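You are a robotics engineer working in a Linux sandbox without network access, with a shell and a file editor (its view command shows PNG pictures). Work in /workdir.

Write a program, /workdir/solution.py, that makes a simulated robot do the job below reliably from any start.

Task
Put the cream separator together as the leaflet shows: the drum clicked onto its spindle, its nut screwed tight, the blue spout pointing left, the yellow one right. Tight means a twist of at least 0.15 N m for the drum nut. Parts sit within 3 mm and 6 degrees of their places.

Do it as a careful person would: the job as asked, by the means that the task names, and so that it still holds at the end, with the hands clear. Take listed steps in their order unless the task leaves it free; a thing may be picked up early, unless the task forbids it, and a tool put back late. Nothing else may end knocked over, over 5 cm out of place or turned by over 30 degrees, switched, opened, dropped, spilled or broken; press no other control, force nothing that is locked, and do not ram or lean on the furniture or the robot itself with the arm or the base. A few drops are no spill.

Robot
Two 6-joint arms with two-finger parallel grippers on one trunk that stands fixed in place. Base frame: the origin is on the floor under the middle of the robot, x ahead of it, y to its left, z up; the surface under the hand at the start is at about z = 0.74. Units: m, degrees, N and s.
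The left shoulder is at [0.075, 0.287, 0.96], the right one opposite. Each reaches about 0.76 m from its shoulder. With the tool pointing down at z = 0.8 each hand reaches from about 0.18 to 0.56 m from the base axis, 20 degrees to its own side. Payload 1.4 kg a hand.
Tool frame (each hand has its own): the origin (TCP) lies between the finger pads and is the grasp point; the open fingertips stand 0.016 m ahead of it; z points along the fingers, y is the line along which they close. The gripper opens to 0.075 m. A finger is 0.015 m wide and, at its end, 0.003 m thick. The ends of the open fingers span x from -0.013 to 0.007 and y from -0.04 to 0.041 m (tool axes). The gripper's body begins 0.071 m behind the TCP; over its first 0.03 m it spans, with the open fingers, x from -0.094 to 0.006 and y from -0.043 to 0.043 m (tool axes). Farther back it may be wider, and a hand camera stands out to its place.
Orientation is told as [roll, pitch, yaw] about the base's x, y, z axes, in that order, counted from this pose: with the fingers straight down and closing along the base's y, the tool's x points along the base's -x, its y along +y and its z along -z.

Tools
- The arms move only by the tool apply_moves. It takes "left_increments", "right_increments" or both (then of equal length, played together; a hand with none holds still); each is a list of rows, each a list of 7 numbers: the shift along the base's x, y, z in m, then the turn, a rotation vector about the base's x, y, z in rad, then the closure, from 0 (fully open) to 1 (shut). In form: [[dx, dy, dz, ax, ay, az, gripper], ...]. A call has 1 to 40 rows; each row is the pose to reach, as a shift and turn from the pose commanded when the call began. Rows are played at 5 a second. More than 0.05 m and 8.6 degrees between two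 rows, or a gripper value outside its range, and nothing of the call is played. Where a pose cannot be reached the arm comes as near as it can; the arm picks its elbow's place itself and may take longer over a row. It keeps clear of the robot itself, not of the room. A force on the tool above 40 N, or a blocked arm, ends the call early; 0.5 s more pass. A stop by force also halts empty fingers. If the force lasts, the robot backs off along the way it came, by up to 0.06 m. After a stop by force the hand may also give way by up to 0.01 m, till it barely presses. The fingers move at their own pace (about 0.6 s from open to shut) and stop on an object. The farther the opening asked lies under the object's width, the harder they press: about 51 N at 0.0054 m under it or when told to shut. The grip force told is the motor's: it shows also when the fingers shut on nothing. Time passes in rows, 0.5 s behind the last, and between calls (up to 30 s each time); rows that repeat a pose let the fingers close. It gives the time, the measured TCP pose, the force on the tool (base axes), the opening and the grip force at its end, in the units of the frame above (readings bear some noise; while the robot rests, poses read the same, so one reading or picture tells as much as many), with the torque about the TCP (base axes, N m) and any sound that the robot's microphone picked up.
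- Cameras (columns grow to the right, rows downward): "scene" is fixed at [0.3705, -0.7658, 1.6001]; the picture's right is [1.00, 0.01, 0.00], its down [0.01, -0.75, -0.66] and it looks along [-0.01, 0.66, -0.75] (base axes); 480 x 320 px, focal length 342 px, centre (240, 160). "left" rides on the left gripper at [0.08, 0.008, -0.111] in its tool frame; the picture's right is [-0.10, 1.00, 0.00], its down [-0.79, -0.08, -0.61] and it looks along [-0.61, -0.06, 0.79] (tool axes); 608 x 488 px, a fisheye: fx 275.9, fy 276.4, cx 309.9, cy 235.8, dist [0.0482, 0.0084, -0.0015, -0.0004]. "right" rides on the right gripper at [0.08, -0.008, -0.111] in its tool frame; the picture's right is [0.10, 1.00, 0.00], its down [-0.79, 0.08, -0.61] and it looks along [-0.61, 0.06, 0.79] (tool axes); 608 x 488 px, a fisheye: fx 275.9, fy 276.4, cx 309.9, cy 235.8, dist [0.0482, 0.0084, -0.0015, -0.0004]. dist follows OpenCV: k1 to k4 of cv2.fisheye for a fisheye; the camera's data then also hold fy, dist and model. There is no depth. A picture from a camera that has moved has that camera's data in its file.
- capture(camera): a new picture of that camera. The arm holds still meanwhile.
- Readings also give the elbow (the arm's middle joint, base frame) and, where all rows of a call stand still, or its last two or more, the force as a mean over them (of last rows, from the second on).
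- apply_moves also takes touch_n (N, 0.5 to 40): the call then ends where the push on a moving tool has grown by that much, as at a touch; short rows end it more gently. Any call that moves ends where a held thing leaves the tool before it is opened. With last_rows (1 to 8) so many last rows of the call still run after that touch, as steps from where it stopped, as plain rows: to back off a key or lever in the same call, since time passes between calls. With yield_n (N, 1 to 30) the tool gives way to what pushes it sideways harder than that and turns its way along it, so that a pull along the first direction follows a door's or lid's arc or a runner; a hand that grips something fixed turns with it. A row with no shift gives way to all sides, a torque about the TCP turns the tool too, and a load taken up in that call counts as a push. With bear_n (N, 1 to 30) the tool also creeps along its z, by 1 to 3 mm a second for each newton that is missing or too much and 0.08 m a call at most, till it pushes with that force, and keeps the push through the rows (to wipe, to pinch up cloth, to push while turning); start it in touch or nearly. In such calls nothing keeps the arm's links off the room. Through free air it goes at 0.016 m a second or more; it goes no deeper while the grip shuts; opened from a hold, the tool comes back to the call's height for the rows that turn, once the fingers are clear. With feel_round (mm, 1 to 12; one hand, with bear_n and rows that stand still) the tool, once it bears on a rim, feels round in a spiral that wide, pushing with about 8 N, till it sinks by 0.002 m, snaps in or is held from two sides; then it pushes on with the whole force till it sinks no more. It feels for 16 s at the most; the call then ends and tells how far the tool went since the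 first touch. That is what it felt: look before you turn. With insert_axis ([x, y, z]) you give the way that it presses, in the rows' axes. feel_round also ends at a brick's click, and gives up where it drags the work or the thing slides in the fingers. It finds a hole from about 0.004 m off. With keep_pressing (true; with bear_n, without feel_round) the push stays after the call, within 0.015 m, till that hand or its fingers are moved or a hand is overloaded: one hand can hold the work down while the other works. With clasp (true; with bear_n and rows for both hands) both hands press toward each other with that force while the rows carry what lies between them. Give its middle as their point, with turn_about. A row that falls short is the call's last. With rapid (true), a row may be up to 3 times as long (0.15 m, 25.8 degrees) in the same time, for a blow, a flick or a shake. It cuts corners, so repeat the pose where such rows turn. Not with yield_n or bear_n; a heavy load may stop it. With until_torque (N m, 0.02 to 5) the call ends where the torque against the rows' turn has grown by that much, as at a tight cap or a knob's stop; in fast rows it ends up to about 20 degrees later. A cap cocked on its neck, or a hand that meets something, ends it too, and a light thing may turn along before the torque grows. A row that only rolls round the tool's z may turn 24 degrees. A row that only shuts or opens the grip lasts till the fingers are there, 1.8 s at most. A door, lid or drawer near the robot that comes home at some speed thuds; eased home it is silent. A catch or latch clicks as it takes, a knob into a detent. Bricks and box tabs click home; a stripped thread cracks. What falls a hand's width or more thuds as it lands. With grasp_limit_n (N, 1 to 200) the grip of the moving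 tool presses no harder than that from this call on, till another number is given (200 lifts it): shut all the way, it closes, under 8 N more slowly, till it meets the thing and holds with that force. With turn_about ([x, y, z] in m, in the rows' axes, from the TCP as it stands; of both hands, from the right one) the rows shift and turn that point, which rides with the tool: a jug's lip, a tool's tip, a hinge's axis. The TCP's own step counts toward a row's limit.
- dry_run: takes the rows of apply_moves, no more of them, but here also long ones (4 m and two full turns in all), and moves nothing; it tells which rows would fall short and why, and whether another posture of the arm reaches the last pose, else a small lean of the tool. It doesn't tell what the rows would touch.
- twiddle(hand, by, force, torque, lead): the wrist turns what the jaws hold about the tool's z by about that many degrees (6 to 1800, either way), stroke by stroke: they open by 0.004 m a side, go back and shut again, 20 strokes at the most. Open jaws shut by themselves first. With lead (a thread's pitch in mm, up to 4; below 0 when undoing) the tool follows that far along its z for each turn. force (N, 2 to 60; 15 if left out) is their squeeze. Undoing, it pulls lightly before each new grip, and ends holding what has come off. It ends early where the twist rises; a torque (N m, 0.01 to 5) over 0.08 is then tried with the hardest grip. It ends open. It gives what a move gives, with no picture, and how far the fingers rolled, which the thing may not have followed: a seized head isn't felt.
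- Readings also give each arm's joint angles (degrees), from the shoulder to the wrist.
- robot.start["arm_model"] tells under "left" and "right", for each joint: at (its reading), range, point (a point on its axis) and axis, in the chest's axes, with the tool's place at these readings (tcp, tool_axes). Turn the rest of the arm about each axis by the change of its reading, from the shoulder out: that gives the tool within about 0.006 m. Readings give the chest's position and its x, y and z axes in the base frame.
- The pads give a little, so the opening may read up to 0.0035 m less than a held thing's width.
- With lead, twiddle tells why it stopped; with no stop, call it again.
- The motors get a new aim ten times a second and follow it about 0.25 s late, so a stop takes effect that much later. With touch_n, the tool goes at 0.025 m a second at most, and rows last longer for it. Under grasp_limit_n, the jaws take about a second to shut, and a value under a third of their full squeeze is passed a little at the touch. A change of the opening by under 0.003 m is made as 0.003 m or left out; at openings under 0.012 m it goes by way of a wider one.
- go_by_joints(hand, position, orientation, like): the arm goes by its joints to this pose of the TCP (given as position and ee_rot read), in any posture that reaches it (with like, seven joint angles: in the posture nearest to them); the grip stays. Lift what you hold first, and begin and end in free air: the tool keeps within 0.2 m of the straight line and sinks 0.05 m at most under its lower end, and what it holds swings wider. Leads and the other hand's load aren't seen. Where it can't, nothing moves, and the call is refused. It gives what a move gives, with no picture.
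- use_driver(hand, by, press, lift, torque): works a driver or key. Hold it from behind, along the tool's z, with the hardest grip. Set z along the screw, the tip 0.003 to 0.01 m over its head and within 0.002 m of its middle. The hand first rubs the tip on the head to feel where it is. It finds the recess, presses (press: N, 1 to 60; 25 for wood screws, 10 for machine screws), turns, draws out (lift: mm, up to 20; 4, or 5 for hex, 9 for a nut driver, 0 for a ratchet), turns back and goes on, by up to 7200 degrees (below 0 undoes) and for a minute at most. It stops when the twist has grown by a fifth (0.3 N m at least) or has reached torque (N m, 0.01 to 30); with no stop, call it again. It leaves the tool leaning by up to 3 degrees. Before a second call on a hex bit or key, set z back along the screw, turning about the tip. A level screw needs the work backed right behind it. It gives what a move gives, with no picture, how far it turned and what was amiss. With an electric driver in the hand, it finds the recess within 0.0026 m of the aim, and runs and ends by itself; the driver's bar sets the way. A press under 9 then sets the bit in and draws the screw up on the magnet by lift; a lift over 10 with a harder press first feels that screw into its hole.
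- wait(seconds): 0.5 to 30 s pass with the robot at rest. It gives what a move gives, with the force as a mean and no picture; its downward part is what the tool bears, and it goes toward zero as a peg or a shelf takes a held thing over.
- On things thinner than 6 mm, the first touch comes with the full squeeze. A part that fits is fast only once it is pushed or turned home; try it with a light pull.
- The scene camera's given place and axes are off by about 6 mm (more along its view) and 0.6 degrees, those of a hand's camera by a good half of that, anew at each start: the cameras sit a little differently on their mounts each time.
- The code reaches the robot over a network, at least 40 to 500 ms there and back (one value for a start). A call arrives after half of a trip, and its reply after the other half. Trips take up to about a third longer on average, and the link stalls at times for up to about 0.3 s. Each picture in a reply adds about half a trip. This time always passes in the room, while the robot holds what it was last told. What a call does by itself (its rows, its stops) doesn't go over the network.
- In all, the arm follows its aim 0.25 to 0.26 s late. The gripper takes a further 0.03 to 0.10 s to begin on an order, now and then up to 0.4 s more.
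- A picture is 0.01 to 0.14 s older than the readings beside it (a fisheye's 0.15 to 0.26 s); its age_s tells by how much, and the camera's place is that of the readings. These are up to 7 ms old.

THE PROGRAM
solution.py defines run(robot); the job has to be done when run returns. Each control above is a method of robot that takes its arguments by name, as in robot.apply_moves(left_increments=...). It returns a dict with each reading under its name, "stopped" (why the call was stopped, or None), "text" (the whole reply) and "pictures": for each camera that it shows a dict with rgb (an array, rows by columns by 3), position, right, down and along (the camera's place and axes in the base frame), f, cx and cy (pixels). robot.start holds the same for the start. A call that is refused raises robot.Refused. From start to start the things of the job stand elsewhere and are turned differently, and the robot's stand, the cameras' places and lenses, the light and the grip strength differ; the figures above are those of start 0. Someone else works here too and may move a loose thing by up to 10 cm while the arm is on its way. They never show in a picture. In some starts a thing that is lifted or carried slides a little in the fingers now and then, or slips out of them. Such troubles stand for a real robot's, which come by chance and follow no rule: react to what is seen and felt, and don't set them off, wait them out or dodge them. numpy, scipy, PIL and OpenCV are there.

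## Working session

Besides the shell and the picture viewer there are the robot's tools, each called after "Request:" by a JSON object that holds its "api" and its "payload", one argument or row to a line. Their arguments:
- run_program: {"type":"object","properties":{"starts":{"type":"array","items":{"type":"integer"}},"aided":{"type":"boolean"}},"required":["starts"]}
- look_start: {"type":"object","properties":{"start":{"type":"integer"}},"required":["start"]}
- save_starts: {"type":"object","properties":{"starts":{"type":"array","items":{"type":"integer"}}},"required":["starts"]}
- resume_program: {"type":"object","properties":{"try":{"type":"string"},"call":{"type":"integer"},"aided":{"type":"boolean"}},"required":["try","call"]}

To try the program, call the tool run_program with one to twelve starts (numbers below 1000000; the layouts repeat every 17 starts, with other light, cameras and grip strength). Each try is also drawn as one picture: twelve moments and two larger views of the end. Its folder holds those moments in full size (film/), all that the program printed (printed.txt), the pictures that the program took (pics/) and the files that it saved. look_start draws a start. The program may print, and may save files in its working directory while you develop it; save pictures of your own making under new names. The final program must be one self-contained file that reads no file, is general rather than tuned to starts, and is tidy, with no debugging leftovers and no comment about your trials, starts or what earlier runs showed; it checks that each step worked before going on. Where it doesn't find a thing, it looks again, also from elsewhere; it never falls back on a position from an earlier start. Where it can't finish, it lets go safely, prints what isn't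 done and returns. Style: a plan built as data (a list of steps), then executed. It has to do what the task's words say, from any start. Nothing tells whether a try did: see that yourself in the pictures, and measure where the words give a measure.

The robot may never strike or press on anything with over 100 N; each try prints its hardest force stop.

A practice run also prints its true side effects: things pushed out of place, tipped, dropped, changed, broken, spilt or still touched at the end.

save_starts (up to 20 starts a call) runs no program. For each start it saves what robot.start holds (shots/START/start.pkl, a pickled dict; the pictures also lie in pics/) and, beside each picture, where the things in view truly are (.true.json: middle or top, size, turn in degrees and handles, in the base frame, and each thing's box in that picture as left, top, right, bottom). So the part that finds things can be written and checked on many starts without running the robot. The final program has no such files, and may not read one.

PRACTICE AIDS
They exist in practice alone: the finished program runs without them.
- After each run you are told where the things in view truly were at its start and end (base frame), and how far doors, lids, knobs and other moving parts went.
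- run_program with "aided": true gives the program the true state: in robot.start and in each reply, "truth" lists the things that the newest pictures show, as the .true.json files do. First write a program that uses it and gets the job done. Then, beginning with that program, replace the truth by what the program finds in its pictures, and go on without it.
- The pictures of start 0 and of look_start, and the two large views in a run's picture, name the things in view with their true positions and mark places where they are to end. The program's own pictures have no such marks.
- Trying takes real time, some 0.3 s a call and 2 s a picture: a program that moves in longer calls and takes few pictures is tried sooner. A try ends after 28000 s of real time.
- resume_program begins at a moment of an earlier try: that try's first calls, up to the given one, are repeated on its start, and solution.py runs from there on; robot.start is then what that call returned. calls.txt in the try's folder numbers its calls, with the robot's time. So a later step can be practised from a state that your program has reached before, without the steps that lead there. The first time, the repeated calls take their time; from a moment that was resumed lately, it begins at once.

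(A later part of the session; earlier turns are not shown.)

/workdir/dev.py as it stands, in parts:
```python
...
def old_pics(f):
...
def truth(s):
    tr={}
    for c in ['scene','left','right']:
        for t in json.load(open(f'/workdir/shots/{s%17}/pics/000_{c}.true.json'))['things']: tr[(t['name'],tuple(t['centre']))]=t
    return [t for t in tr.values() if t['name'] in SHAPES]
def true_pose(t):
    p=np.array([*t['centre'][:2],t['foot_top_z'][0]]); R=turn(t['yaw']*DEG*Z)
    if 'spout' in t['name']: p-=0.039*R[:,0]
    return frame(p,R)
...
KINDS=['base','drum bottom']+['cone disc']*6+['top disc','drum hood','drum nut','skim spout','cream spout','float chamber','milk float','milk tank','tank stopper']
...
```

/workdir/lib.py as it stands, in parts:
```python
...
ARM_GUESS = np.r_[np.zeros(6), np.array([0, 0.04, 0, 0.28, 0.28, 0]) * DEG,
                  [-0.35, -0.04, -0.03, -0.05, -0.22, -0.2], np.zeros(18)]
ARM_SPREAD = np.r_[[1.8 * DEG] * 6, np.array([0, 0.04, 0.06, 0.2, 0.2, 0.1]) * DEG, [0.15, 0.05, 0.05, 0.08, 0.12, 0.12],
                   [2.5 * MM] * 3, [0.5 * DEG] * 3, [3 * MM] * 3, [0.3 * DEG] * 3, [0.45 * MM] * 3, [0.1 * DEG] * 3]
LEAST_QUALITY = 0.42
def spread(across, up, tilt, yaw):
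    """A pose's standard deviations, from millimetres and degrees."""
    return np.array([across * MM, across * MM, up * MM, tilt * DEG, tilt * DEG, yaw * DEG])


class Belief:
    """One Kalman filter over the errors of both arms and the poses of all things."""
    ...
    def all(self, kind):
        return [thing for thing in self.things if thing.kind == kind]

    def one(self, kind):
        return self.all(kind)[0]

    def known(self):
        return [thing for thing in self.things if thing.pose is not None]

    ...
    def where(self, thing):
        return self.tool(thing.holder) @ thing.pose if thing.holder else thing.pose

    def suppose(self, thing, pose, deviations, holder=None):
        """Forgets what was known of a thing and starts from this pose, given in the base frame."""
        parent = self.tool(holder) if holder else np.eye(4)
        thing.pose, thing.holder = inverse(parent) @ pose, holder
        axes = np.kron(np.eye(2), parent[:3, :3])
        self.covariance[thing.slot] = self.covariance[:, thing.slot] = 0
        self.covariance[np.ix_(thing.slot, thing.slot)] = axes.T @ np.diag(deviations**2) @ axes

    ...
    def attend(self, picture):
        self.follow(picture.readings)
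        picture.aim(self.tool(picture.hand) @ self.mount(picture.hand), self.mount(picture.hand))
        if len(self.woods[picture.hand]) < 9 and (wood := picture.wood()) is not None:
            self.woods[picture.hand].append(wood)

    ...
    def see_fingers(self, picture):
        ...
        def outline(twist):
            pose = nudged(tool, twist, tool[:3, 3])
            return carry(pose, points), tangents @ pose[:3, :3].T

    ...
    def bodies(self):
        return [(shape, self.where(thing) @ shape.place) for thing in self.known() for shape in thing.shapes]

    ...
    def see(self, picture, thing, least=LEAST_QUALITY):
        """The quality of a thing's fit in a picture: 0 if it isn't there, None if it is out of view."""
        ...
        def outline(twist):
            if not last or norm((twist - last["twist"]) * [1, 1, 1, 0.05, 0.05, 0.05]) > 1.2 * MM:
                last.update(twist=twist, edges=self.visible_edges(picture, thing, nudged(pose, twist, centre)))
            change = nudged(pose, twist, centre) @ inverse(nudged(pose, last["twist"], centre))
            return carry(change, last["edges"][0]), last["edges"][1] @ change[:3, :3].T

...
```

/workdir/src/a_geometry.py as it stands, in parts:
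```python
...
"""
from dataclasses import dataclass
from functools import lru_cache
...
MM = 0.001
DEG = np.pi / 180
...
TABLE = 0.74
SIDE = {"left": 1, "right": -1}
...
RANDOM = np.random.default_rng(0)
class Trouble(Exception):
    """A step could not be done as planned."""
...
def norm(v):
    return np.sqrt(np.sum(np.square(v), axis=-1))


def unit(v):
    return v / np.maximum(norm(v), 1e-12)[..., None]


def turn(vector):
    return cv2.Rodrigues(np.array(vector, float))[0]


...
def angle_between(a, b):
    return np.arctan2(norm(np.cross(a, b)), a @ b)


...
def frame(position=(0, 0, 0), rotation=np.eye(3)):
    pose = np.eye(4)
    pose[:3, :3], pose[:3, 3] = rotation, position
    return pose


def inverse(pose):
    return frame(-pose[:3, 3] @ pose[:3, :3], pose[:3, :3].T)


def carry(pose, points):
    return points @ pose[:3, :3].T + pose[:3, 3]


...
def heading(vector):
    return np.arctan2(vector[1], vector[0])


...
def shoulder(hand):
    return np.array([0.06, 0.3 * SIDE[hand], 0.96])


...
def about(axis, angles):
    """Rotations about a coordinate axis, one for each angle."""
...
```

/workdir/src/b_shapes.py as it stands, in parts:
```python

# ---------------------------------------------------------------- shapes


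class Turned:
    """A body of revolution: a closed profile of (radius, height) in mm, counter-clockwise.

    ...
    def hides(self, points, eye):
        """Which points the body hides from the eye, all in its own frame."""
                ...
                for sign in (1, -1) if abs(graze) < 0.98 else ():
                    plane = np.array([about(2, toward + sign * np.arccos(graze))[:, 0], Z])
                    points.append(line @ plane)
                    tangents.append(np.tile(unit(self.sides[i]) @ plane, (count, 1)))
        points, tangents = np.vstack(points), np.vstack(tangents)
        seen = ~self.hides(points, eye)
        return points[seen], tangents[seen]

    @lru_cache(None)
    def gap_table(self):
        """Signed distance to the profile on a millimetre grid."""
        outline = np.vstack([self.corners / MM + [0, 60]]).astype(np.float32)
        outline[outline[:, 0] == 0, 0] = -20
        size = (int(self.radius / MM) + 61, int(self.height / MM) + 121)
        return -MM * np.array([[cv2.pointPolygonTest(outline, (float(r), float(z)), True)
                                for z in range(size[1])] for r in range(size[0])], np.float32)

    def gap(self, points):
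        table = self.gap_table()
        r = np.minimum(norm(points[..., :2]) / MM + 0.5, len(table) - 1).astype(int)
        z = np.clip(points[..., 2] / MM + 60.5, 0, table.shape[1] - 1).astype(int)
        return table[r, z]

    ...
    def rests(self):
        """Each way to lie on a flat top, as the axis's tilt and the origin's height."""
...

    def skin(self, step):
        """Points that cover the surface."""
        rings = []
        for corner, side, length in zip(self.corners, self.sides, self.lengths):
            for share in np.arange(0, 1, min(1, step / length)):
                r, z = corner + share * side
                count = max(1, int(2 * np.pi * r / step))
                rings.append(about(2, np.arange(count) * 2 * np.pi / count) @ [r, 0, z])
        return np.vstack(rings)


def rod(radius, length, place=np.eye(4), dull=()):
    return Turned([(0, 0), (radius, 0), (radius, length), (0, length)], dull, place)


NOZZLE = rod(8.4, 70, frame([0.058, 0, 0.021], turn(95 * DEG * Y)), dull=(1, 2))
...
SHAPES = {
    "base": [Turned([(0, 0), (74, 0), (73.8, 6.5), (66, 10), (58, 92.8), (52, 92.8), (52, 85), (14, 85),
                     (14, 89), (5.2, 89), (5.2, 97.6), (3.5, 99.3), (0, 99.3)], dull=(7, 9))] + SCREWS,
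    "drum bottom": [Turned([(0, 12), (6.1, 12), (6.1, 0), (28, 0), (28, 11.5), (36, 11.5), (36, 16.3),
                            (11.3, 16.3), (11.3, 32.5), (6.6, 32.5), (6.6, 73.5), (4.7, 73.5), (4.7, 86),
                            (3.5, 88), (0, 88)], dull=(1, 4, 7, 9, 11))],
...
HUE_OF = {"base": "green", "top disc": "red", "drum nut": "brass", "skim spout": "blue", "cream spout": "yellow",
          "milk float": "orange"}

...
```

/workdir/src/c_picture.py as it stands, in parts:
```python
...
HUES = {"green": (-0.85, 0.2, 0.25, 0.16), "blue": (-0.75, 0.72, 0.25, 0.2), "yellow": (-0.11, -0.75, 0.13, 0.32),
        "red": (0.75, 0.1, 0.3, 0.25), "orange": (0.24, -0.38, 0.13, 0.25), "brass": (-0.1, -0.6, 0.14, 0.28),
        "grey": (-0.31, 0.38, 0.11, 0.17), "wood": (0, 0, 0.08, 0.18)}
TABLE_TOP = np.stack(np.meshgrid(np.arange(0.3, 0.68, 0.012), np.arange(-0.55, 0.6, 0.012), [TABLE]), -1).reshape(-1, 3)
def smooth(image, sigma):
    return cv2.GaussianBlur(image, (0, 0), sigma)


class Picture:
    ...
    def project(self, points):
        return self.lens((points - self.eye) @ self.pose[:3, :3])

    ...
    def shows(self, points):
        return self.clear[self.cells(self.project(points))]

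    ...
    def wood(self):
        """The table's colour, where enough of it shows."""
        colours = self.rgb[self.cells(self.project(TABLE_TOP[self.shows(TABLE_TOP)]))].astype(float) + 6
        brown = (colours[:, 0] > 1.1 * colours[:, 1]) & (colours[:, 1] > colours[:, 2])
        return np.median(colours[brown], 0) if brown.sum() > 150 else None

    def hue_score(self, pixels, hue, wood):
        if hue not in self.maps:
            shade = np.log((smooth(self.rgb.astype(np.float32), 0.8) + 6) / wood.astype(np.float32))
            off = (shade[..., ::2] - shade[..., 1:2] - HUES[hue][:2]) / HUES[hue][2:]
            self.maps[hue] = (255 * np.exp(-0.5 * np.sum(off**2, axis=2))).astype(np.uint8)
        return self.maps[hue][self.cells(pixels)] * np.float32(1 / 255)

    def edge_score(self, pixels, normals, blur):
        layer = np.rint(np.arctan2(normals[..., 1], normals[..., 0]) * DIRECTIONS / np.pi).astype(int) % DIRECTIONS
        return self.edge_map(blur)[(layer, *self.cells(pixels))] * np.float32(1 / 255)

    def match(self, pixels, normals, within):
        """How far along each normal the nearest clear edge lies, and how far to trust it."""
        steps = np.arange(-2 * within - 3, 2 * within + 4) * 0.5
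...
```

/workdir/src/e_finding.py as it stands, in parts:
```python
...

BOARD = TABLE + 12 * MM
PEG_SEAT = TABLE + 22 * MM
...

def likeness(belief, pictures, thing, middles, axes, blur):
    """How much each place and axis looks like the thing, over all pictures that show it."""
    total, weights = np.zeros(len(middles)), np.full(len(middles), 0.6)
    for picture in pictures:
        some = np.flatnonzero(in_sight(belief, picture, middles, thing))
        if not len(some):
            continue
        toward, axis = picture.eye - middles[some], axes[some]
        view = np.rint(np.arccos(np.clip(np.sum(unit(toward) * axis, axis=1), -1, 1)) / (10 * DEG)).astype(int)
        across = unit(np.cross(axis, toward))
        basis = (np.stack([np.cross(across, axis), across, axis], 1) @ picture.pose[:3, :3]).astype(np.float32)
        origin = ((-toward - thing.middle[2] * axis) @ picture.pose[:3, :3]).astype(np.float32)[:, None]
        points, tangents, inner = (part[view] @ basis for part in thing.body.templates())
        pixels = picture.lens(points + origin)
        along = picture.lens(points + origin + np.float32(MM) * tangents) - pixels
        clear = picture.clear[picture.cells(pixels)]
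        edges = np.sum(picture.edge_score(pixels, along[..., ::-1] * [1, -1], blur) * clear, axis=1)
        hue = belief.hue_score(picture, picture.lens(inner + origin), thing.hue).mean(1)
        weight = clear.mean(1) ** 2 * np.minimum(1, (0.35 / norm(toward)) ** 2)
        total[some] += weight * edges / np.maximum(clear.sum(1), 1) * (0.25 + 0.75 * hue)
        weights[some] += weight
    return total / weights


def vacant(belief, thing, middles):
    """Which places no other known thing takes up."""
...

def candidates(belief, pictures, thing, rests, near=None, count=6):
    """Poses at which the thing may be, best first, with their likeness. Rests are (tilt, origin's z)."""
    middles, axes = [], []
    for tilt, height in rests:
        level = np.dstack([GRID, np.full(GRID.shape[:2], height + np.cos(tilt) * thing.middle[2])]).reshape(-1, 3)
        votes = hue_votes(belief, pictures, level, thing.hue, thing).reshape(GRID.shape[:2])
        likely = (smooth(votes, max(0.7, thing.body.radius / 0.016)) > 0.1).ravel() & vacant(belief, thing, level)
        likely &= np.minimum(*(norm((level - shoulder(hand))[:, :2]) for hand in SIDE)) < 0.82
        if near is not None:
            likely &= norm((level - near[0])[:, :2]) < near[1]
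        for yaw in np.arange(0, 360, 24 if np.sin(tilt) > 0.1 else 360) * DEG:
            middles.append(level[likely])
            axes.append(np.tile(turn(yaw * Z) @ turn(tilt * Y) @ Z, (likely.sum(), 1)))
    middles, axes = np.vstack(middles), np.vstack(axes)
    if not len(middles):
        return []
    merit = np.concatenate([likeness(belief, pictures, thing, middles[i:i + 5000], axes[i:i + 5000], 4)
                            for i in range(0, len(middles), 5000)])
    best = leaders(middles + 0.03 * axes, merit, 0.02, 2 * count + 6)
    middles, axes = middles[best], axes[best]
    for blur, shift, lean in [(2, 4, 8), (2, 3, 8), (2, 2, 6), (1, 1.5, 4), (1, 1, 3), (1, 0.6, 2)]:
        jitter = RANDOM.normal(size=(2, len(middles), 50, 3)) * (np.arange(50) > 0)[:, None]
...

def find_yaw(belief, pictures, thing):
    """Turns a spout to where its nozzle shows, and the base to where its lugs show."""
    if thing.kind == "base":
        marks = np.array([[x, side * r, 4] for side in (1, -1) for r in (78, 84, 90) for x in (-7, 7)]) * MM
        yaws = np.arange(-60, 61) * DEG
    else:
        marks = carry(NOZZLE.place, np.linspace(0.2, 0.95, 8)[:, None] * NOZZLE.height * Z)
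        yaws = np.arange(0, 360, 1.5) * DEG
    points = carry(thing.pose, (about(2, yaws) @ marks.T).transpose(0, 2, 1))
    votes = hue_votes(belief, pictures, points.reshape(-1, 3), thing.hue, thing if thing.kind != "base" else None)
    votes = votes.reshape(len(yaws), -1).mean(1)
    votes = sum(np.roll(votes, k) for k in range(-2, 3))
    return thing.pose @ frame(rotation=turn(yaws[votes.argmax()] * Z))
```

```bash
cd /workdir; python3 - <<'E'
s=open('src/b_shapes.py').read()
s=s.replace('''        outline = np.vstack([self.corners / MM + [0, 60]]).astype(np.float32)
        outline[outline[:, 0] == 0, 0] = -20
        size = (int(self.radius / MM) + 61, int(self.height / MM) + 121)
        return -MM * np.array([[cv2.pointPolygonTest(outline, (float(r), float(z)), True)
                                for z in range(size[1])] for r in range(size[0])], np.float32)
''','''        outline = ((self.corners + [0, AROUND]) / MM).astype(np.float32)
        outline[outline[:, 0] == 0, 0] = -20
        size = (int((self.radius + AROUND) / MM), int((self.height + 2 * AROUND) / MM))
        return -MM * np.array([[cv2.pointPolygonTest(outline, (float(r), float(z)), True)
                                for z in range(size[1])] for r in range(size[0])], np.float32)
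''')
s=s.replace("z = np.clip(points[..., 2] / MM + 60.5, 0,","z = np.clip((points[..., 2] + AROUND) / MM + 0.5, 0,")
s=s.replace('''# ---------------------------------------------------------------- shapes

''','''# ---------------------------------------------------------------- shapes

AROUND = 80 * MM

''')
s=s.replace('''          "milk float": "orange"}''','''          "milk float": "orange", "tank stopper": "black"}''')
s=s.replace("    def skin(self, step):","    @lru_cache(None)\n    def skin(self, step):")
s=s.replace("def rod(radius","@lru_cache(None)\ndef peg(radius, height):\n    return rod(radius, height)\n\n\ndef rod(radius") if False else s
open('src/b_shapes.py','w').write(s)

s=open('src/c_picture.py').read()
s=s.replace('''        "grey": (-0.31, 0.38, 0.11, 0.17), "wood": (0, 0, 0.08, 0.18)}''','''        "grey": (-0.31, 0.38, 0.11, 0.17), "black": (-0.13, 0.14, 0.2, 0.25)}''')
s=s.replace('''    def hue_score(self, pixels, hue, wood):
        if hue not in self.maps:
            shade = np.log((smooth(self.rgb.astype(np.float32), 0.8) + 6) / wood.astype(np.float32))
            off = (shade[..., ::2] - shade[..., 1:2] - HUES[hue][:2]) / HUES[hue][2:]
            self.maps[hue] = (255 * np.exp(-0.5 * np.sum(off**2, axis=2))).astype(np.uint8)
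''','''    def hue_score(self, pixels, hue, wood):
        """From 0 to 1, how much the pixels have this hue; "pale" is all that is less brown than wood."""
        if hue not in self.maps:
            shade = np.log((smooth(self.rgb.astype(np.float32), 0.8) + 6) / wood.astype(np.float32))
            tint = shade[..., ::2] - shade[..., 1:2]
            if hue == "pale":
                score = tint @ [-1, 0.5] > 0.28
            else:
                score = np.exp(-0.5 * np.sum(((tint - HUES[hue][:2]) / HUES[hue][2:]) ** 2, axis=2))
            if hue == "black":
                score *= np.clip(-3 * shade[..., 1] - 0.9, 0, 1)
            self.maps[hue] = (255 * score).astype(np.uint8)
''')
open('src/c_picture.py','w').write(s)
E
cat > src/e_room.py <<'E'


# ---------------------------------------------------------------- the room

BOARD = TABLE + 12 * MM
PEG_SEAT = TABLE + 22 * MM
CELL = 8 * MM
GRID = np.stack(np.meshgrid(np.arange(0.12, 0.9, CELL), np.arange(-0.68, 0.8, CELL), indexing="ij"), -1)
PEG, COLLAR, HOLDER, COLUMN = rod(7, 31), rod(16, 12), rod(12, 30), rod(65, 270)
ON_PEGS = ("cone disc", "top disc")


def level(height):
    """The grid's points at one height."""
    return np.dstack([GRID, np.full(GRID.shape[:2], height)]).reshape(-1, 3)


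def grid_cells(points):
    cells = np.clip((points[..., :2] - GRID[0, 0]) / CELL + 0.5, 0, np.array(GRID.shape[:2]) - 1).astype(int)
    return cells[..., 0], cells[..., 1]


def distance_map(taken):
    return CELL * (cv2.distanceTransform((~taken).astype(np.uint8), cv2.DIST_L2, 5) - 0.5)


def block_gap(beside, above):
    return np.where((beside > 0) & (above > 0), np.hypot(beside, above), np.maximum(beside, above))


def in_sight(belief, picture, points, ignore=None):
    """Which points neither the gripper nor a known thing hides."""
    seen = picture.shows(points)
    rays, ranges = unit(points - picture.eye), norm(points - picture.eye)
    for thing in belief.known():
        pose = belief.where(thing)
        middle = carry(pose, thing.middle) - picture.eye
        near = seen & (middle @ middle - (rays @ middle) ** 2 < thing.body.reach**2)
        near &= ranges > norm(middle) - thing.body.reach
        if thing is not ignore and near.any():
            seen[near] = ~thing.body.hides(carry(inverse(pose), points[near]), carry(inverse(pose), picture.eye))
    return seen


def hue_votes(belief, pictures, points, hue, ignore=None):
    """For each point, how well the pictures that show it agree on this hue."""
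    total, count = np.zeros(len(points)), np.full(len(points), 0.5)
    for picture in pictures:
        seen = in_sight(belief, picture, points, ignore)
        total += seen * belief.hue_score(picture, picture.project(points), hue)
        count += seen
    return total / count


class Room:
    """All that is in the arms' way besides the parts: table, peg board, leaflet and the robot's stand."""

    def __init__(self):
        self.to_edge = self.to_tall = np.ones(GRID.shape[:2])
        self.board = None
        self.fixtures = [(COLUMN, frame([*shoulder(hand)[:2], TABLE])) for hand in SIDE]

    def map_table(self, belief, pictures):
        """Wide patches that aren't wood lie off the table; the far ones are things that stand on it."""
        pale = hue_votes(belief, pictures, level(TABLE), "pale").reshape(GRID.shape[:2]) > 0.45
        brush = cv2.getStructuringElement(cv2.MORPH_ELLIPSE, (11, 11))
        foreign = cv2.morphologyEx(pale.astype(np.uint8), cv2.MORPH_OPEN, brush)
        foreign = pale & (cv2.dilate(foreign, np.ones((5, 5))) > 0)
        self.to_edge, self.to_tall = distance_map(foreign), distance_map(foreign & (GRID[..., 0] > 0.52))

    def map_board(self, belief):
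        """The board lies under the things that stand on its pegs and in its holder."""
        standing = [thing for thing in belief.known() if thing.kind in ON_PEGS + ("tank stopper",)
                    and thing.pose[2, 2] > 0.95 and thing.pose[2, 3] > BOARD - 4 * MM]
        if len(standing) < 4:
            raise Trouble("the peg board was not found")
        middle, size, yaw = cv2.minAreaRect(np.array([thing.pose[:2, 3] for thing in standing], np.float32))
        self.board = frame([*middle, BOARD], turn(yaw * DEG * Z)), np.array(size) / 2 + 44 * MM
        for thing in standing:
            shapes = (PEG, COLLAR) if thing.kind in ON_PEGS else (HOLDER,)
            self.fixtures += [(shape, frame([*thing.pose[:2, 3], BOARD])) for shape in shapes]

    def beside_board(self, points):
        pose, half = self.board
        return (np.abs((points - pose[:3, 3]) @ pose[:3, :2]) - half).max(-1)

    def gap(self, points, bodies):
        """How far each point is from the room and these bodies. What is tall leans back as a leaflet does."""
        height = points[:, 2] - TABLE
        gap = np.minimum(height, block_gap(points[:, 0] - 0.135, height - 0.13))
        gap = np.minimum(gap, block_gap(self.to_tall[grid_cells(points - 0.22 * height[:, None] * X)], height - 0.36))
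        if self.board:
            gap = np.minimum(gap, block_gap(self.beside_board(points), points[:, 2] - BOARD))
        across = np.ascontiguousarray(points[:, 1])
        for shape, pose in self.fixtures + bodies:
            middle = carry(pose, shape.height / 2 * Z)
            near = np.flatnonzero(np.abs(across - middle[1]) < shape.reach + AROUND)
            near = near[norm(points[near] - middle) < shape.reach + AROUND]
            gap[near] = np.minimum(gap[near], shape.gap(carry(inverse(pose), points[near])))
        return gap
E
git mv 2>/dev/null; mv src/e_finding.py src/f_finding.py; python3 - <<'E'
s=open('/workdir/src/f_finding.py').read()
a=s.index('BOARD = TABLE'); b=s.index('def likeness')
s=s[:a]+'\n'+s[b:]
a=s.index('def candidates'); b=s.index('    middles, axes = np.vstack(middles)')
s=s[:a]+'''def candidates(belief, pictures, thing, rests, allowed, count):
    """Poses at which the thing may be, best first, with their likeness. Rests are (tilt, origin's z)."""
    middles, axes = [], []
    for tilt, height in rests:
        places, votes = level(height + np.cos(tilt) * thing.middle[2]), np.zeros(allowed.shape)
        votes[allowed] = hue_votes(belief, pictures, places[allowed.ravel()], thing.hue, thing)
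        likely = smooth(votes, np.clip(thing.body.radius / 0.016, 0.5, 2)) > 0.1
        places = places[likely.ravel() & allowed.ravel() & vacant(belief, thing, places)]
        for yaw in np.arange(0, 360, 24 if np.sin(tilt) > 0.1 else 360) * DEG:
            middles.append(places)
            axes.append(np.tile(turn(yaw * Z) @ turn(tilt * Y) @ Z, (len(places), 1)))
'''+s[b:]
a=s.index('def find_yaw')
s=s[:a]+'''def find_yaw(belief, pictures, thing):
    """The thing's pose turned to where its nozzle shows or, for the base, its lugs and their screws."""
    def votes(marks, hue):
        points = carry(thing.pose, (about(2, yaws) @ marks.T).transpose(0, 2, 1)).reshape(-1, 3)
        return hue_votes(belief, pictures, points, hue).reshape(len(yaws), -1).mean(1)

    yaws = np.arange(-180, 180) * DEG
    if thing.kind == "base":
        lugs = np.array([[x, side * r, 5] for side in (1, -1) for r in (78, 92) for x in (-9, 9)]) * MM
        screws = np.array([[0, side * 84, 7] for side in (1, -1)]) * MM
        merit = (votes(lugs, "green") + votes(screws, "grey")) * (np.abs(yaws) < 60 * DEG)
    else:
        merit = votes(carry(NOZZLE.place, np.linspace(0.2, 0.95, 8)[:, None] * NOZZLE.height * Z), thing.hue)
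    merit = sum(np.roll(merit, k) * (5 - abs(k)) for k in range(-4, 5))
    return thing.pose @ frame(rotation=turn(yaws[merit.argmax()] * Z))


def sweep(belief, pictures, things, least=LEAST_QUALITY):
    """Fits the things in every picture; gives the qualities by picture and thing."""
    qualities = []
    for picture in pictures:
        belief.attend(picture)
        belief.see_fingers(picture)
        qualities.append([belief.see(picture, thing, least) for thing in things])
    return np.array(qualities, float)


def find_base(belief, pictures):
    """The belief that fits the green base best, of several tries with the pictures in different orders."""
    for picture in pictures:
        belief.attend(picture)
    places = level(TABLE + 0.06)
    votes = hue_votes(belief, pictures, places, "green") * (np.abs(places[:, 1]) < 0.4)
    place = places[smooth(votes.reshape(GRID.shape[:2]), 4).argmax()]
    base = belief.one("base")
    base.shapes = [base.body]
    belief.suppose(base, frame([*place[:2], TABLE]), spread(20, 0.1, 0.05, 0.01))
    outside = carry(base.pose, base.body.skin(15 * MM))
    hidden = np.array([1 - picture.shows(outside).mean() + norm(picture.eye - place) for picture in pictures])
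    tries = []
    for _ in range(4):
        attempt = deepcopy(belief, {id(shape): shape for shapes in SHAPES.values() for shape in shapes})
        order = [pictures[i] for i in np.argsort(hidden + RANDOM.normal(0, 0.08, len(hidden)))]
        fit = np.nansum(sweep(attempt, order, [attempt.one("base")], 0.5))
        strain = sum(np.sum(((errors - ARM_GUESS) / (ARM_SPREAD + 1e-9)) ** 2) for errors in attempt.errors.values())
        tries.append((fit - 0.02 * strain, attempt))
    merit, belief = max(tries, key=lambda pair: pair[0])
    if merit < 0.2 * len(pictures):
        raise Trouble("the green base was not found")
    base = belief.one("base")
    for picture in pictures:
        belief.attend(picture)
    belief.suppose(base, find_yaw(belief, pictures, base), spread(1, 0.1, 0.05, 2))
    base.shapes = SHAPES["base"]
    return belief


def adopt(belief, pictures, thing, pose):
    """Takes a candidate pose as the thing's."""
    if not thing.kind.endswith("spout"):
        belief.suppose(thing, pose, spread(3, 1.5, 2.5, 2.5))
        return
    belief.suppose(thing, pose, spread(3, 1, 1, 3))
    belief.suppose(thing, find_yaw(belief, pictures, thing), spread(3, 1, 1, 3))
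'''
open('/workdir/src/f_finding.py','w').write(s)
s=open('/workdir/src/a_geometry.py').read()
s=s.replace("from dataclasses import dataclass","from copy import deepcopy\nfrom dataclasses import dataclass")
open('/workdir/src/a_geometry.py','w').write(s)
E
cat > t5.py <<'E'
from dev import *
for s in map(int,sys.argv[1:]):
    t0=time.time(); P=old_pics(f'runs/009_start{s}/log.pkl'); T=truth(s)
    B=find_base(Belief(KINDS),P); b=B.one('base'); R=Room(); R.map_table(B,P)
    allowed=(R.to_edge>0)&(np.minimum(*(norm(GRID-shoulder(h)[:2]) for h in SIDE))<0.8)
    print(s,'base',b.pose[:3,3]*1000,'yaw',round(heading(b.pose[:,0])/DEG,1),round(time.time()-t0))
    for group in (['skim spout','cream spout','milk tank','float chamber','top disc','milk float'],['cone disc','drum hood','drum bottom','tank stopper','drum nut']):
        for k in group:
            th=B.one(k); rests=[(0,{'cone disc':PEG_SEAT,'top disc':PEG_SEAT,'tank stopper':BOARD}.get(k,TABLE))]
            if k=='drum bottom': rests+=[(a,TABLE+z) for a,z in th.body.rests()[1:] if a>1.8]
            t1=time.time(); C=candidates(B,P,th,rests,allowed,len(B.all(k))+1); tt=[t for t in T if t['name']==k]
            def err(pose): return min(norm(carry(pose,th.middle)[:2]-(true_pose(t)[:2,3] if 'spout' in k else t['centre'][:2])) for t in tt)*1000 if tt else -1
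            print(f' {k[-6:]}',' '.join(f'{m:.2f}({err(p):.0f})' for p,m in C[-2:]),end=';')
            for x,(p,m) in zip(B.all(k),C): adopt(B,P,x,p)
        Q=sweep(B,P,sorted(B.known(),key=lambda t:-t.body.radius))
    print('\n   rejected',(Q==0).sum(),'of',(Q>=0).sum(),'base',b.pose[:3,3]*1000,round(heading(b.pose[:,0])/DEG,1),'spouts',[(round(heading(B.one(t['name']).pose[:,0])/DEG,1),t['yaw']) for t in T if 'spout' in t['name']],round(time.time()-t0))
    print('   z',np.array([t.pose[2,3] for t in B.known()])*1000-740); print('   tilt',np.array([angle_between(t.pose[:3,2],Z) for t in B.known()])/DEG)
    R.map_table(B,P); R.map_board(B)
    for p in P: p.maps={}
    pickle.dump((B,R,P),open(f'sv{s}.pkl','wb'))
E
(python3 t5.py 0 1 2 3 > o1.txt 2>&1 &  python3 t5.py 4 5 6 7 8 > o2.txt 2>&1; wait); sleep 5; cat o1.txt o2.txt
```

```text
0 base [406.23  81.45 740.  ] yaw 0.0 5
  spout 0.41(3) 0.04(93);  spout 0.38(2) 0.04(48); k tank 0.34(2) 0.06(541); hamber 0.06(444) 0.06(347); p disc 0.35(1) 0.05(25);  float 0.32(2) 0.04(56); e disc 0.30(1) 0.10(277); m hood 0.08(662) 0.08(430); bottom 0.25(2) 0.11(280); topper 0.25(1) 0.09(392); um nut 0.26(2) 0.08(494);
   rejected 14 of 163 base [406.4   81.31 740.  ] 0.0 spouts [(np.float64(91.3), 91.0), (np.float64(92.7), 93.0)] 19
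   z [ 0.   39.41 22.05 21.95 21.98 21.76 21.78 21.82 21.54 -0.18 -0.21  0.72  0.51 -2.24  0.2   0.28 12.54]
   tilt [  0.02 112.73   0.26   0.29   0.51   0.23   0.32   0.6    0.49   1.61   2.2    0.23   0.06   1.76   0.4    0.18   0.25]
1 base [455.12  83.16 740.  ] yaw -0.0 5
  spout 0.40(4) 0.04(90);  spout 0.39(3); k tank 0.32(5) 0.07(449); hamber 0.08(657) 0.07(732); p disc 0.31(3) 0.03(57);  float 0.35(3) 0.05(24); e disc 0.31(3) 0.20(281); m hood 0.30(3) 0.16(167); bottom 0.40(2) 0.13(14); topper 0.25(3) 0.07(589); um nut 0.27(4) 0.10(379);
   rejected 14 of 204 base [454.89  83.09 739.98] 0.1 spouts [(np.float64(89.7), 90.0), (np.float64(90.1), 90.0)] 18
   z [-0.02  0.48 21.61 21.48 21.38 21.54 21.15 21.28 21.05  0.31 -0.66  0.84  0.88  1.05  0.33  0.08 12.41]
   tilt [0.02 0.38 0.2  0.31 0.27 0.9  0.64 0.58 2.13 0.05 1.08 0.16 0.14 2.65 0.58 0.21 0.56]
2 base [341.08  32.35 740.  ] yaw 0.0 5
  spout 0.38(15) 0.04(39);  spout 0.38(14) 0.06(35); k tank 0.30(13) 0.06(377); hamber 0.07(35) 0.07(788); p disc 0.35(14) 0.07(29);  float 0.29(15) 0.04(463); e disc 0.28(14) 0.18(244); m hood 0.27(14) 0.18(260); bottom 0.41(14) 0.11(20); topper 0.21(13) 0.07(619); um nut 0.29(14) 0.11(492);
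   rejected 5 of 159 base [340.41  31.46 739.99] -0.1 spouts [(np.float64(89.3), 89.0), (np.float64(92.3), 92.0)] 18
   z [-0.01  0.74 22.49 22.11 22.13 22.08 21.78 21.69 21.41 -0.36 -0.69  0.68  0.27  0.59  0.66 -0.34 12.52]
   tilt [0.06 0.42 0.55 0.59 0.34 0.39 0.75 0.61 0.56 0.19 1.07 0.36 0.16 5.39 0.67 0.3  0.16]
3 base [409.59  22.52 740.  ] yaw -2.0 5
  spout 0.38(10) 0.08(25);  spout 0.38(12) 0.05(46); k tank 0.27(18) 0.06(651); hamber 0.08(747) 0.07(789); p disc 0.32(9) 0.04(19);  float 0.23(7) 0.04(491); e disc 0.28(8) 0.23(369); m hood 0.25(14) 0.07(449); bottom 0.17(14) 0.13(580); topper 0.22(11) 0.09(405); um nut 0.25(13) 0.08(414);
   rejected 15 of 180 base [409.56  22.23 740.  ] -1.4 spouts [(np.float64(83.7), 85.0), (np.float64(-84.4), -83.0)] 16
   z [-0.   39.07 21.65 21.58 21.45 21.62 21.28 21.26 21.55 -0.13 -0.43  0.68  0.43  1.49  0.17  0.52 12.82]
   tilt [  0.02 112.53   0.48   0.35   0.1    0.68   0.23   0.2    0.6    0.37   1.86   0.15   0.1    1.25   1.11   0.14   0.56]
4 base [406.84  27.68 740.  ] yaw -1.0 5
  spout 0.38(3) 0.04(90);  spout 0.39(4) 0.05(53); k tank 0.30(5) 0.06(544); hamber 0.08(653) 0.07(609); p disc 0.35(3) 0.05(20);  float 0.34(4) 0.04(454); e disc 0.29(4) 0.19(341); m hood 0.29(3) 0.07(431); bottom 0.24(2) 0.11(363); topper 0.21(5) 0.07(421); um nut 0.29(3) 0.09(247);
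   rejected 14 of 165 base [406.62  27.4  739.98] -0.6 spouts [(np.float64(87.7), 88.0), (np.float64(-100.8), -100.0)] 19
   z [-0.02 39.72 21.64 21.47 21.49 21.55 21.48 21.27 21.46  0.31 -0.55  0.94  0.49  1.51  0.06  0.27 12.77]
   tilt [  0.03 112.83   0.36   0.3    0.27   0.03   0.46   0.3    0.62   0.19   1.21   0.15   0.07   2.75   0.34   0.15   0.41]
5 base [399.   -22.38 740.  ] yaw -0.0 5
  spout 0.37(6) 0.04(100);  spout 0.38(5) 0.06(31); k tank 0.27(4) 0.07(446); hamber 0.07(737) 0.06(796); p disc 0.34(8) 0.04(34);  float 0.26(8) 0.03(391); e disc 0.27(9) 0.21(158); m hood 0.24(7) 0.08(578); bottom 0.18(6) 0.11(199); topper 0.17(7) 0.12(474); um nut 0.31(8) 0.11(458);
   rejected 14 of 163 base [398.81 -22.26 740.  ] -0.3 spouts [(np.float64(77.6), 78.0), (np.float64(103.2), 104.0)] 17
   z [ 0.   39.73 21.06 20.62 20.55 20.91 20.5  20.57 20.46 -0.27 -0.59  1.57  1.39  4.23 -0.31  0.18 11.38]
   tilt [  0.02 112.7    0.14   0.38   0.3    0.34   0.4    0.03   1.27   0.52   0.6    0.28   0.2    7.31   0.69   0.31   0.99]
6 base [402.66  22.29 740.  ] yaw -1.0 5
  spout 0.34(6) 0.04(99);  spout 0.35(8); k tank 0.29(12) 0.05(79); hamber 0.07(559) 0.05(758); p disc 0.33(12) 0.05(20);  float 0.32(6) 0.04(496); e disc 0.27(14) 0.17(336); m hood 0.29(5) 0.08(142); bottom 0.11(504) 0.10(505); topper 0.20(13) 0.12(925); um nut 0.26(11) 0.11(239);
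   rejected 16 of 165 base [402.69  22.22 739.98] -1.1 spouts [(np.float64(78.6), 80.0), (np.float64(103.5), 105.0)] 18
   z [-0.02 29.22 21.26 21.1  20.72 20.97 20.71 20.46 20.7   0.33 -0.62  2.19  0.57  5.66  0.14 -0.11 12.15]
   tilt [  0.02 100.81   0.5    0.4    0.43   0.35   0.39   0.42   1.68   0.07   0.87   0.11   0.26   5.89   0.14   0.19   0.29]
7 base [362.23  71.42 740.  ] yaw -2.0 5
  spout 0.34(15) 0.04(96);  spout 0.36(15) 0.04(53); k tank 0.28(21) 0.10(36); hamber 0.08(28) 0.05(777); p disc 0.35(10) 0.05(15);  float 0.29(10) 0.05(536); e disc 0.29(8) 0.20(172); m hood 0.24(13) 0.08(735); bottom 0.20(9) 0.13(598); topper 0.23(11) 0.11(728); um nut 0.28(13) 0.10(544);
   rejected 6 of 151 base [361.99  71.15 740.02] -1.3 spouts [(np.float64(91.7), 93.0), (np.float64(98.9), 100.0)] 16
   z [ 0.02 39.22 22.43 22.41 22.36 22.07 22.14 21.87 21.59 -0.31 -0.46  1.45  0.53  5.55  0.24 -0.2  13.34]
   tilt [  0.04 112.58   0.75   0.3    0.72   0.28   0.33   0.34   0.76   0.18   1.41   0.29   0.18   8.41   0.7    0.37   0.25]
8 base [507.48 -21.39 740.  ] yaw -0.0 3
  spout 0.42(2) 0.04(104);  spout 0.41(2) 0.05(47); k tank 0.28(2) 0.07(453); hamber 0.08(602) 0.08(654); p disc 0.29(3) 0.03(35);  float 0.42(2) 0.06(341); e disc 0.26(3) 0.18(254); m hood 0.29(2) 0.08(389); bottom 0.24(4) 0.15(702); topper 0.25(4) 0.06(33); um nut 0.21(3) 0.10(371);
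   rejected 12 of 207 base [507.4  -21.43 739.98] 0.1 spouts [(np.float64(85.7), 86.0), (np.float64(-90.5), -91.0)] 13
   z [-0.02 39.09 21.75 21.68 21.65 21.4  21.16 21.32 21.28  0.25 -0.7   0.77  0.74  3.13  0.17  0.47 12.42]
   tilt [  0.03 112.36   0.43   0.37   0.55   0.37   0.23   1.09   1.85   0.12   0.04   0.17   0.31   1.26   0.41   0.16   0.36]
```

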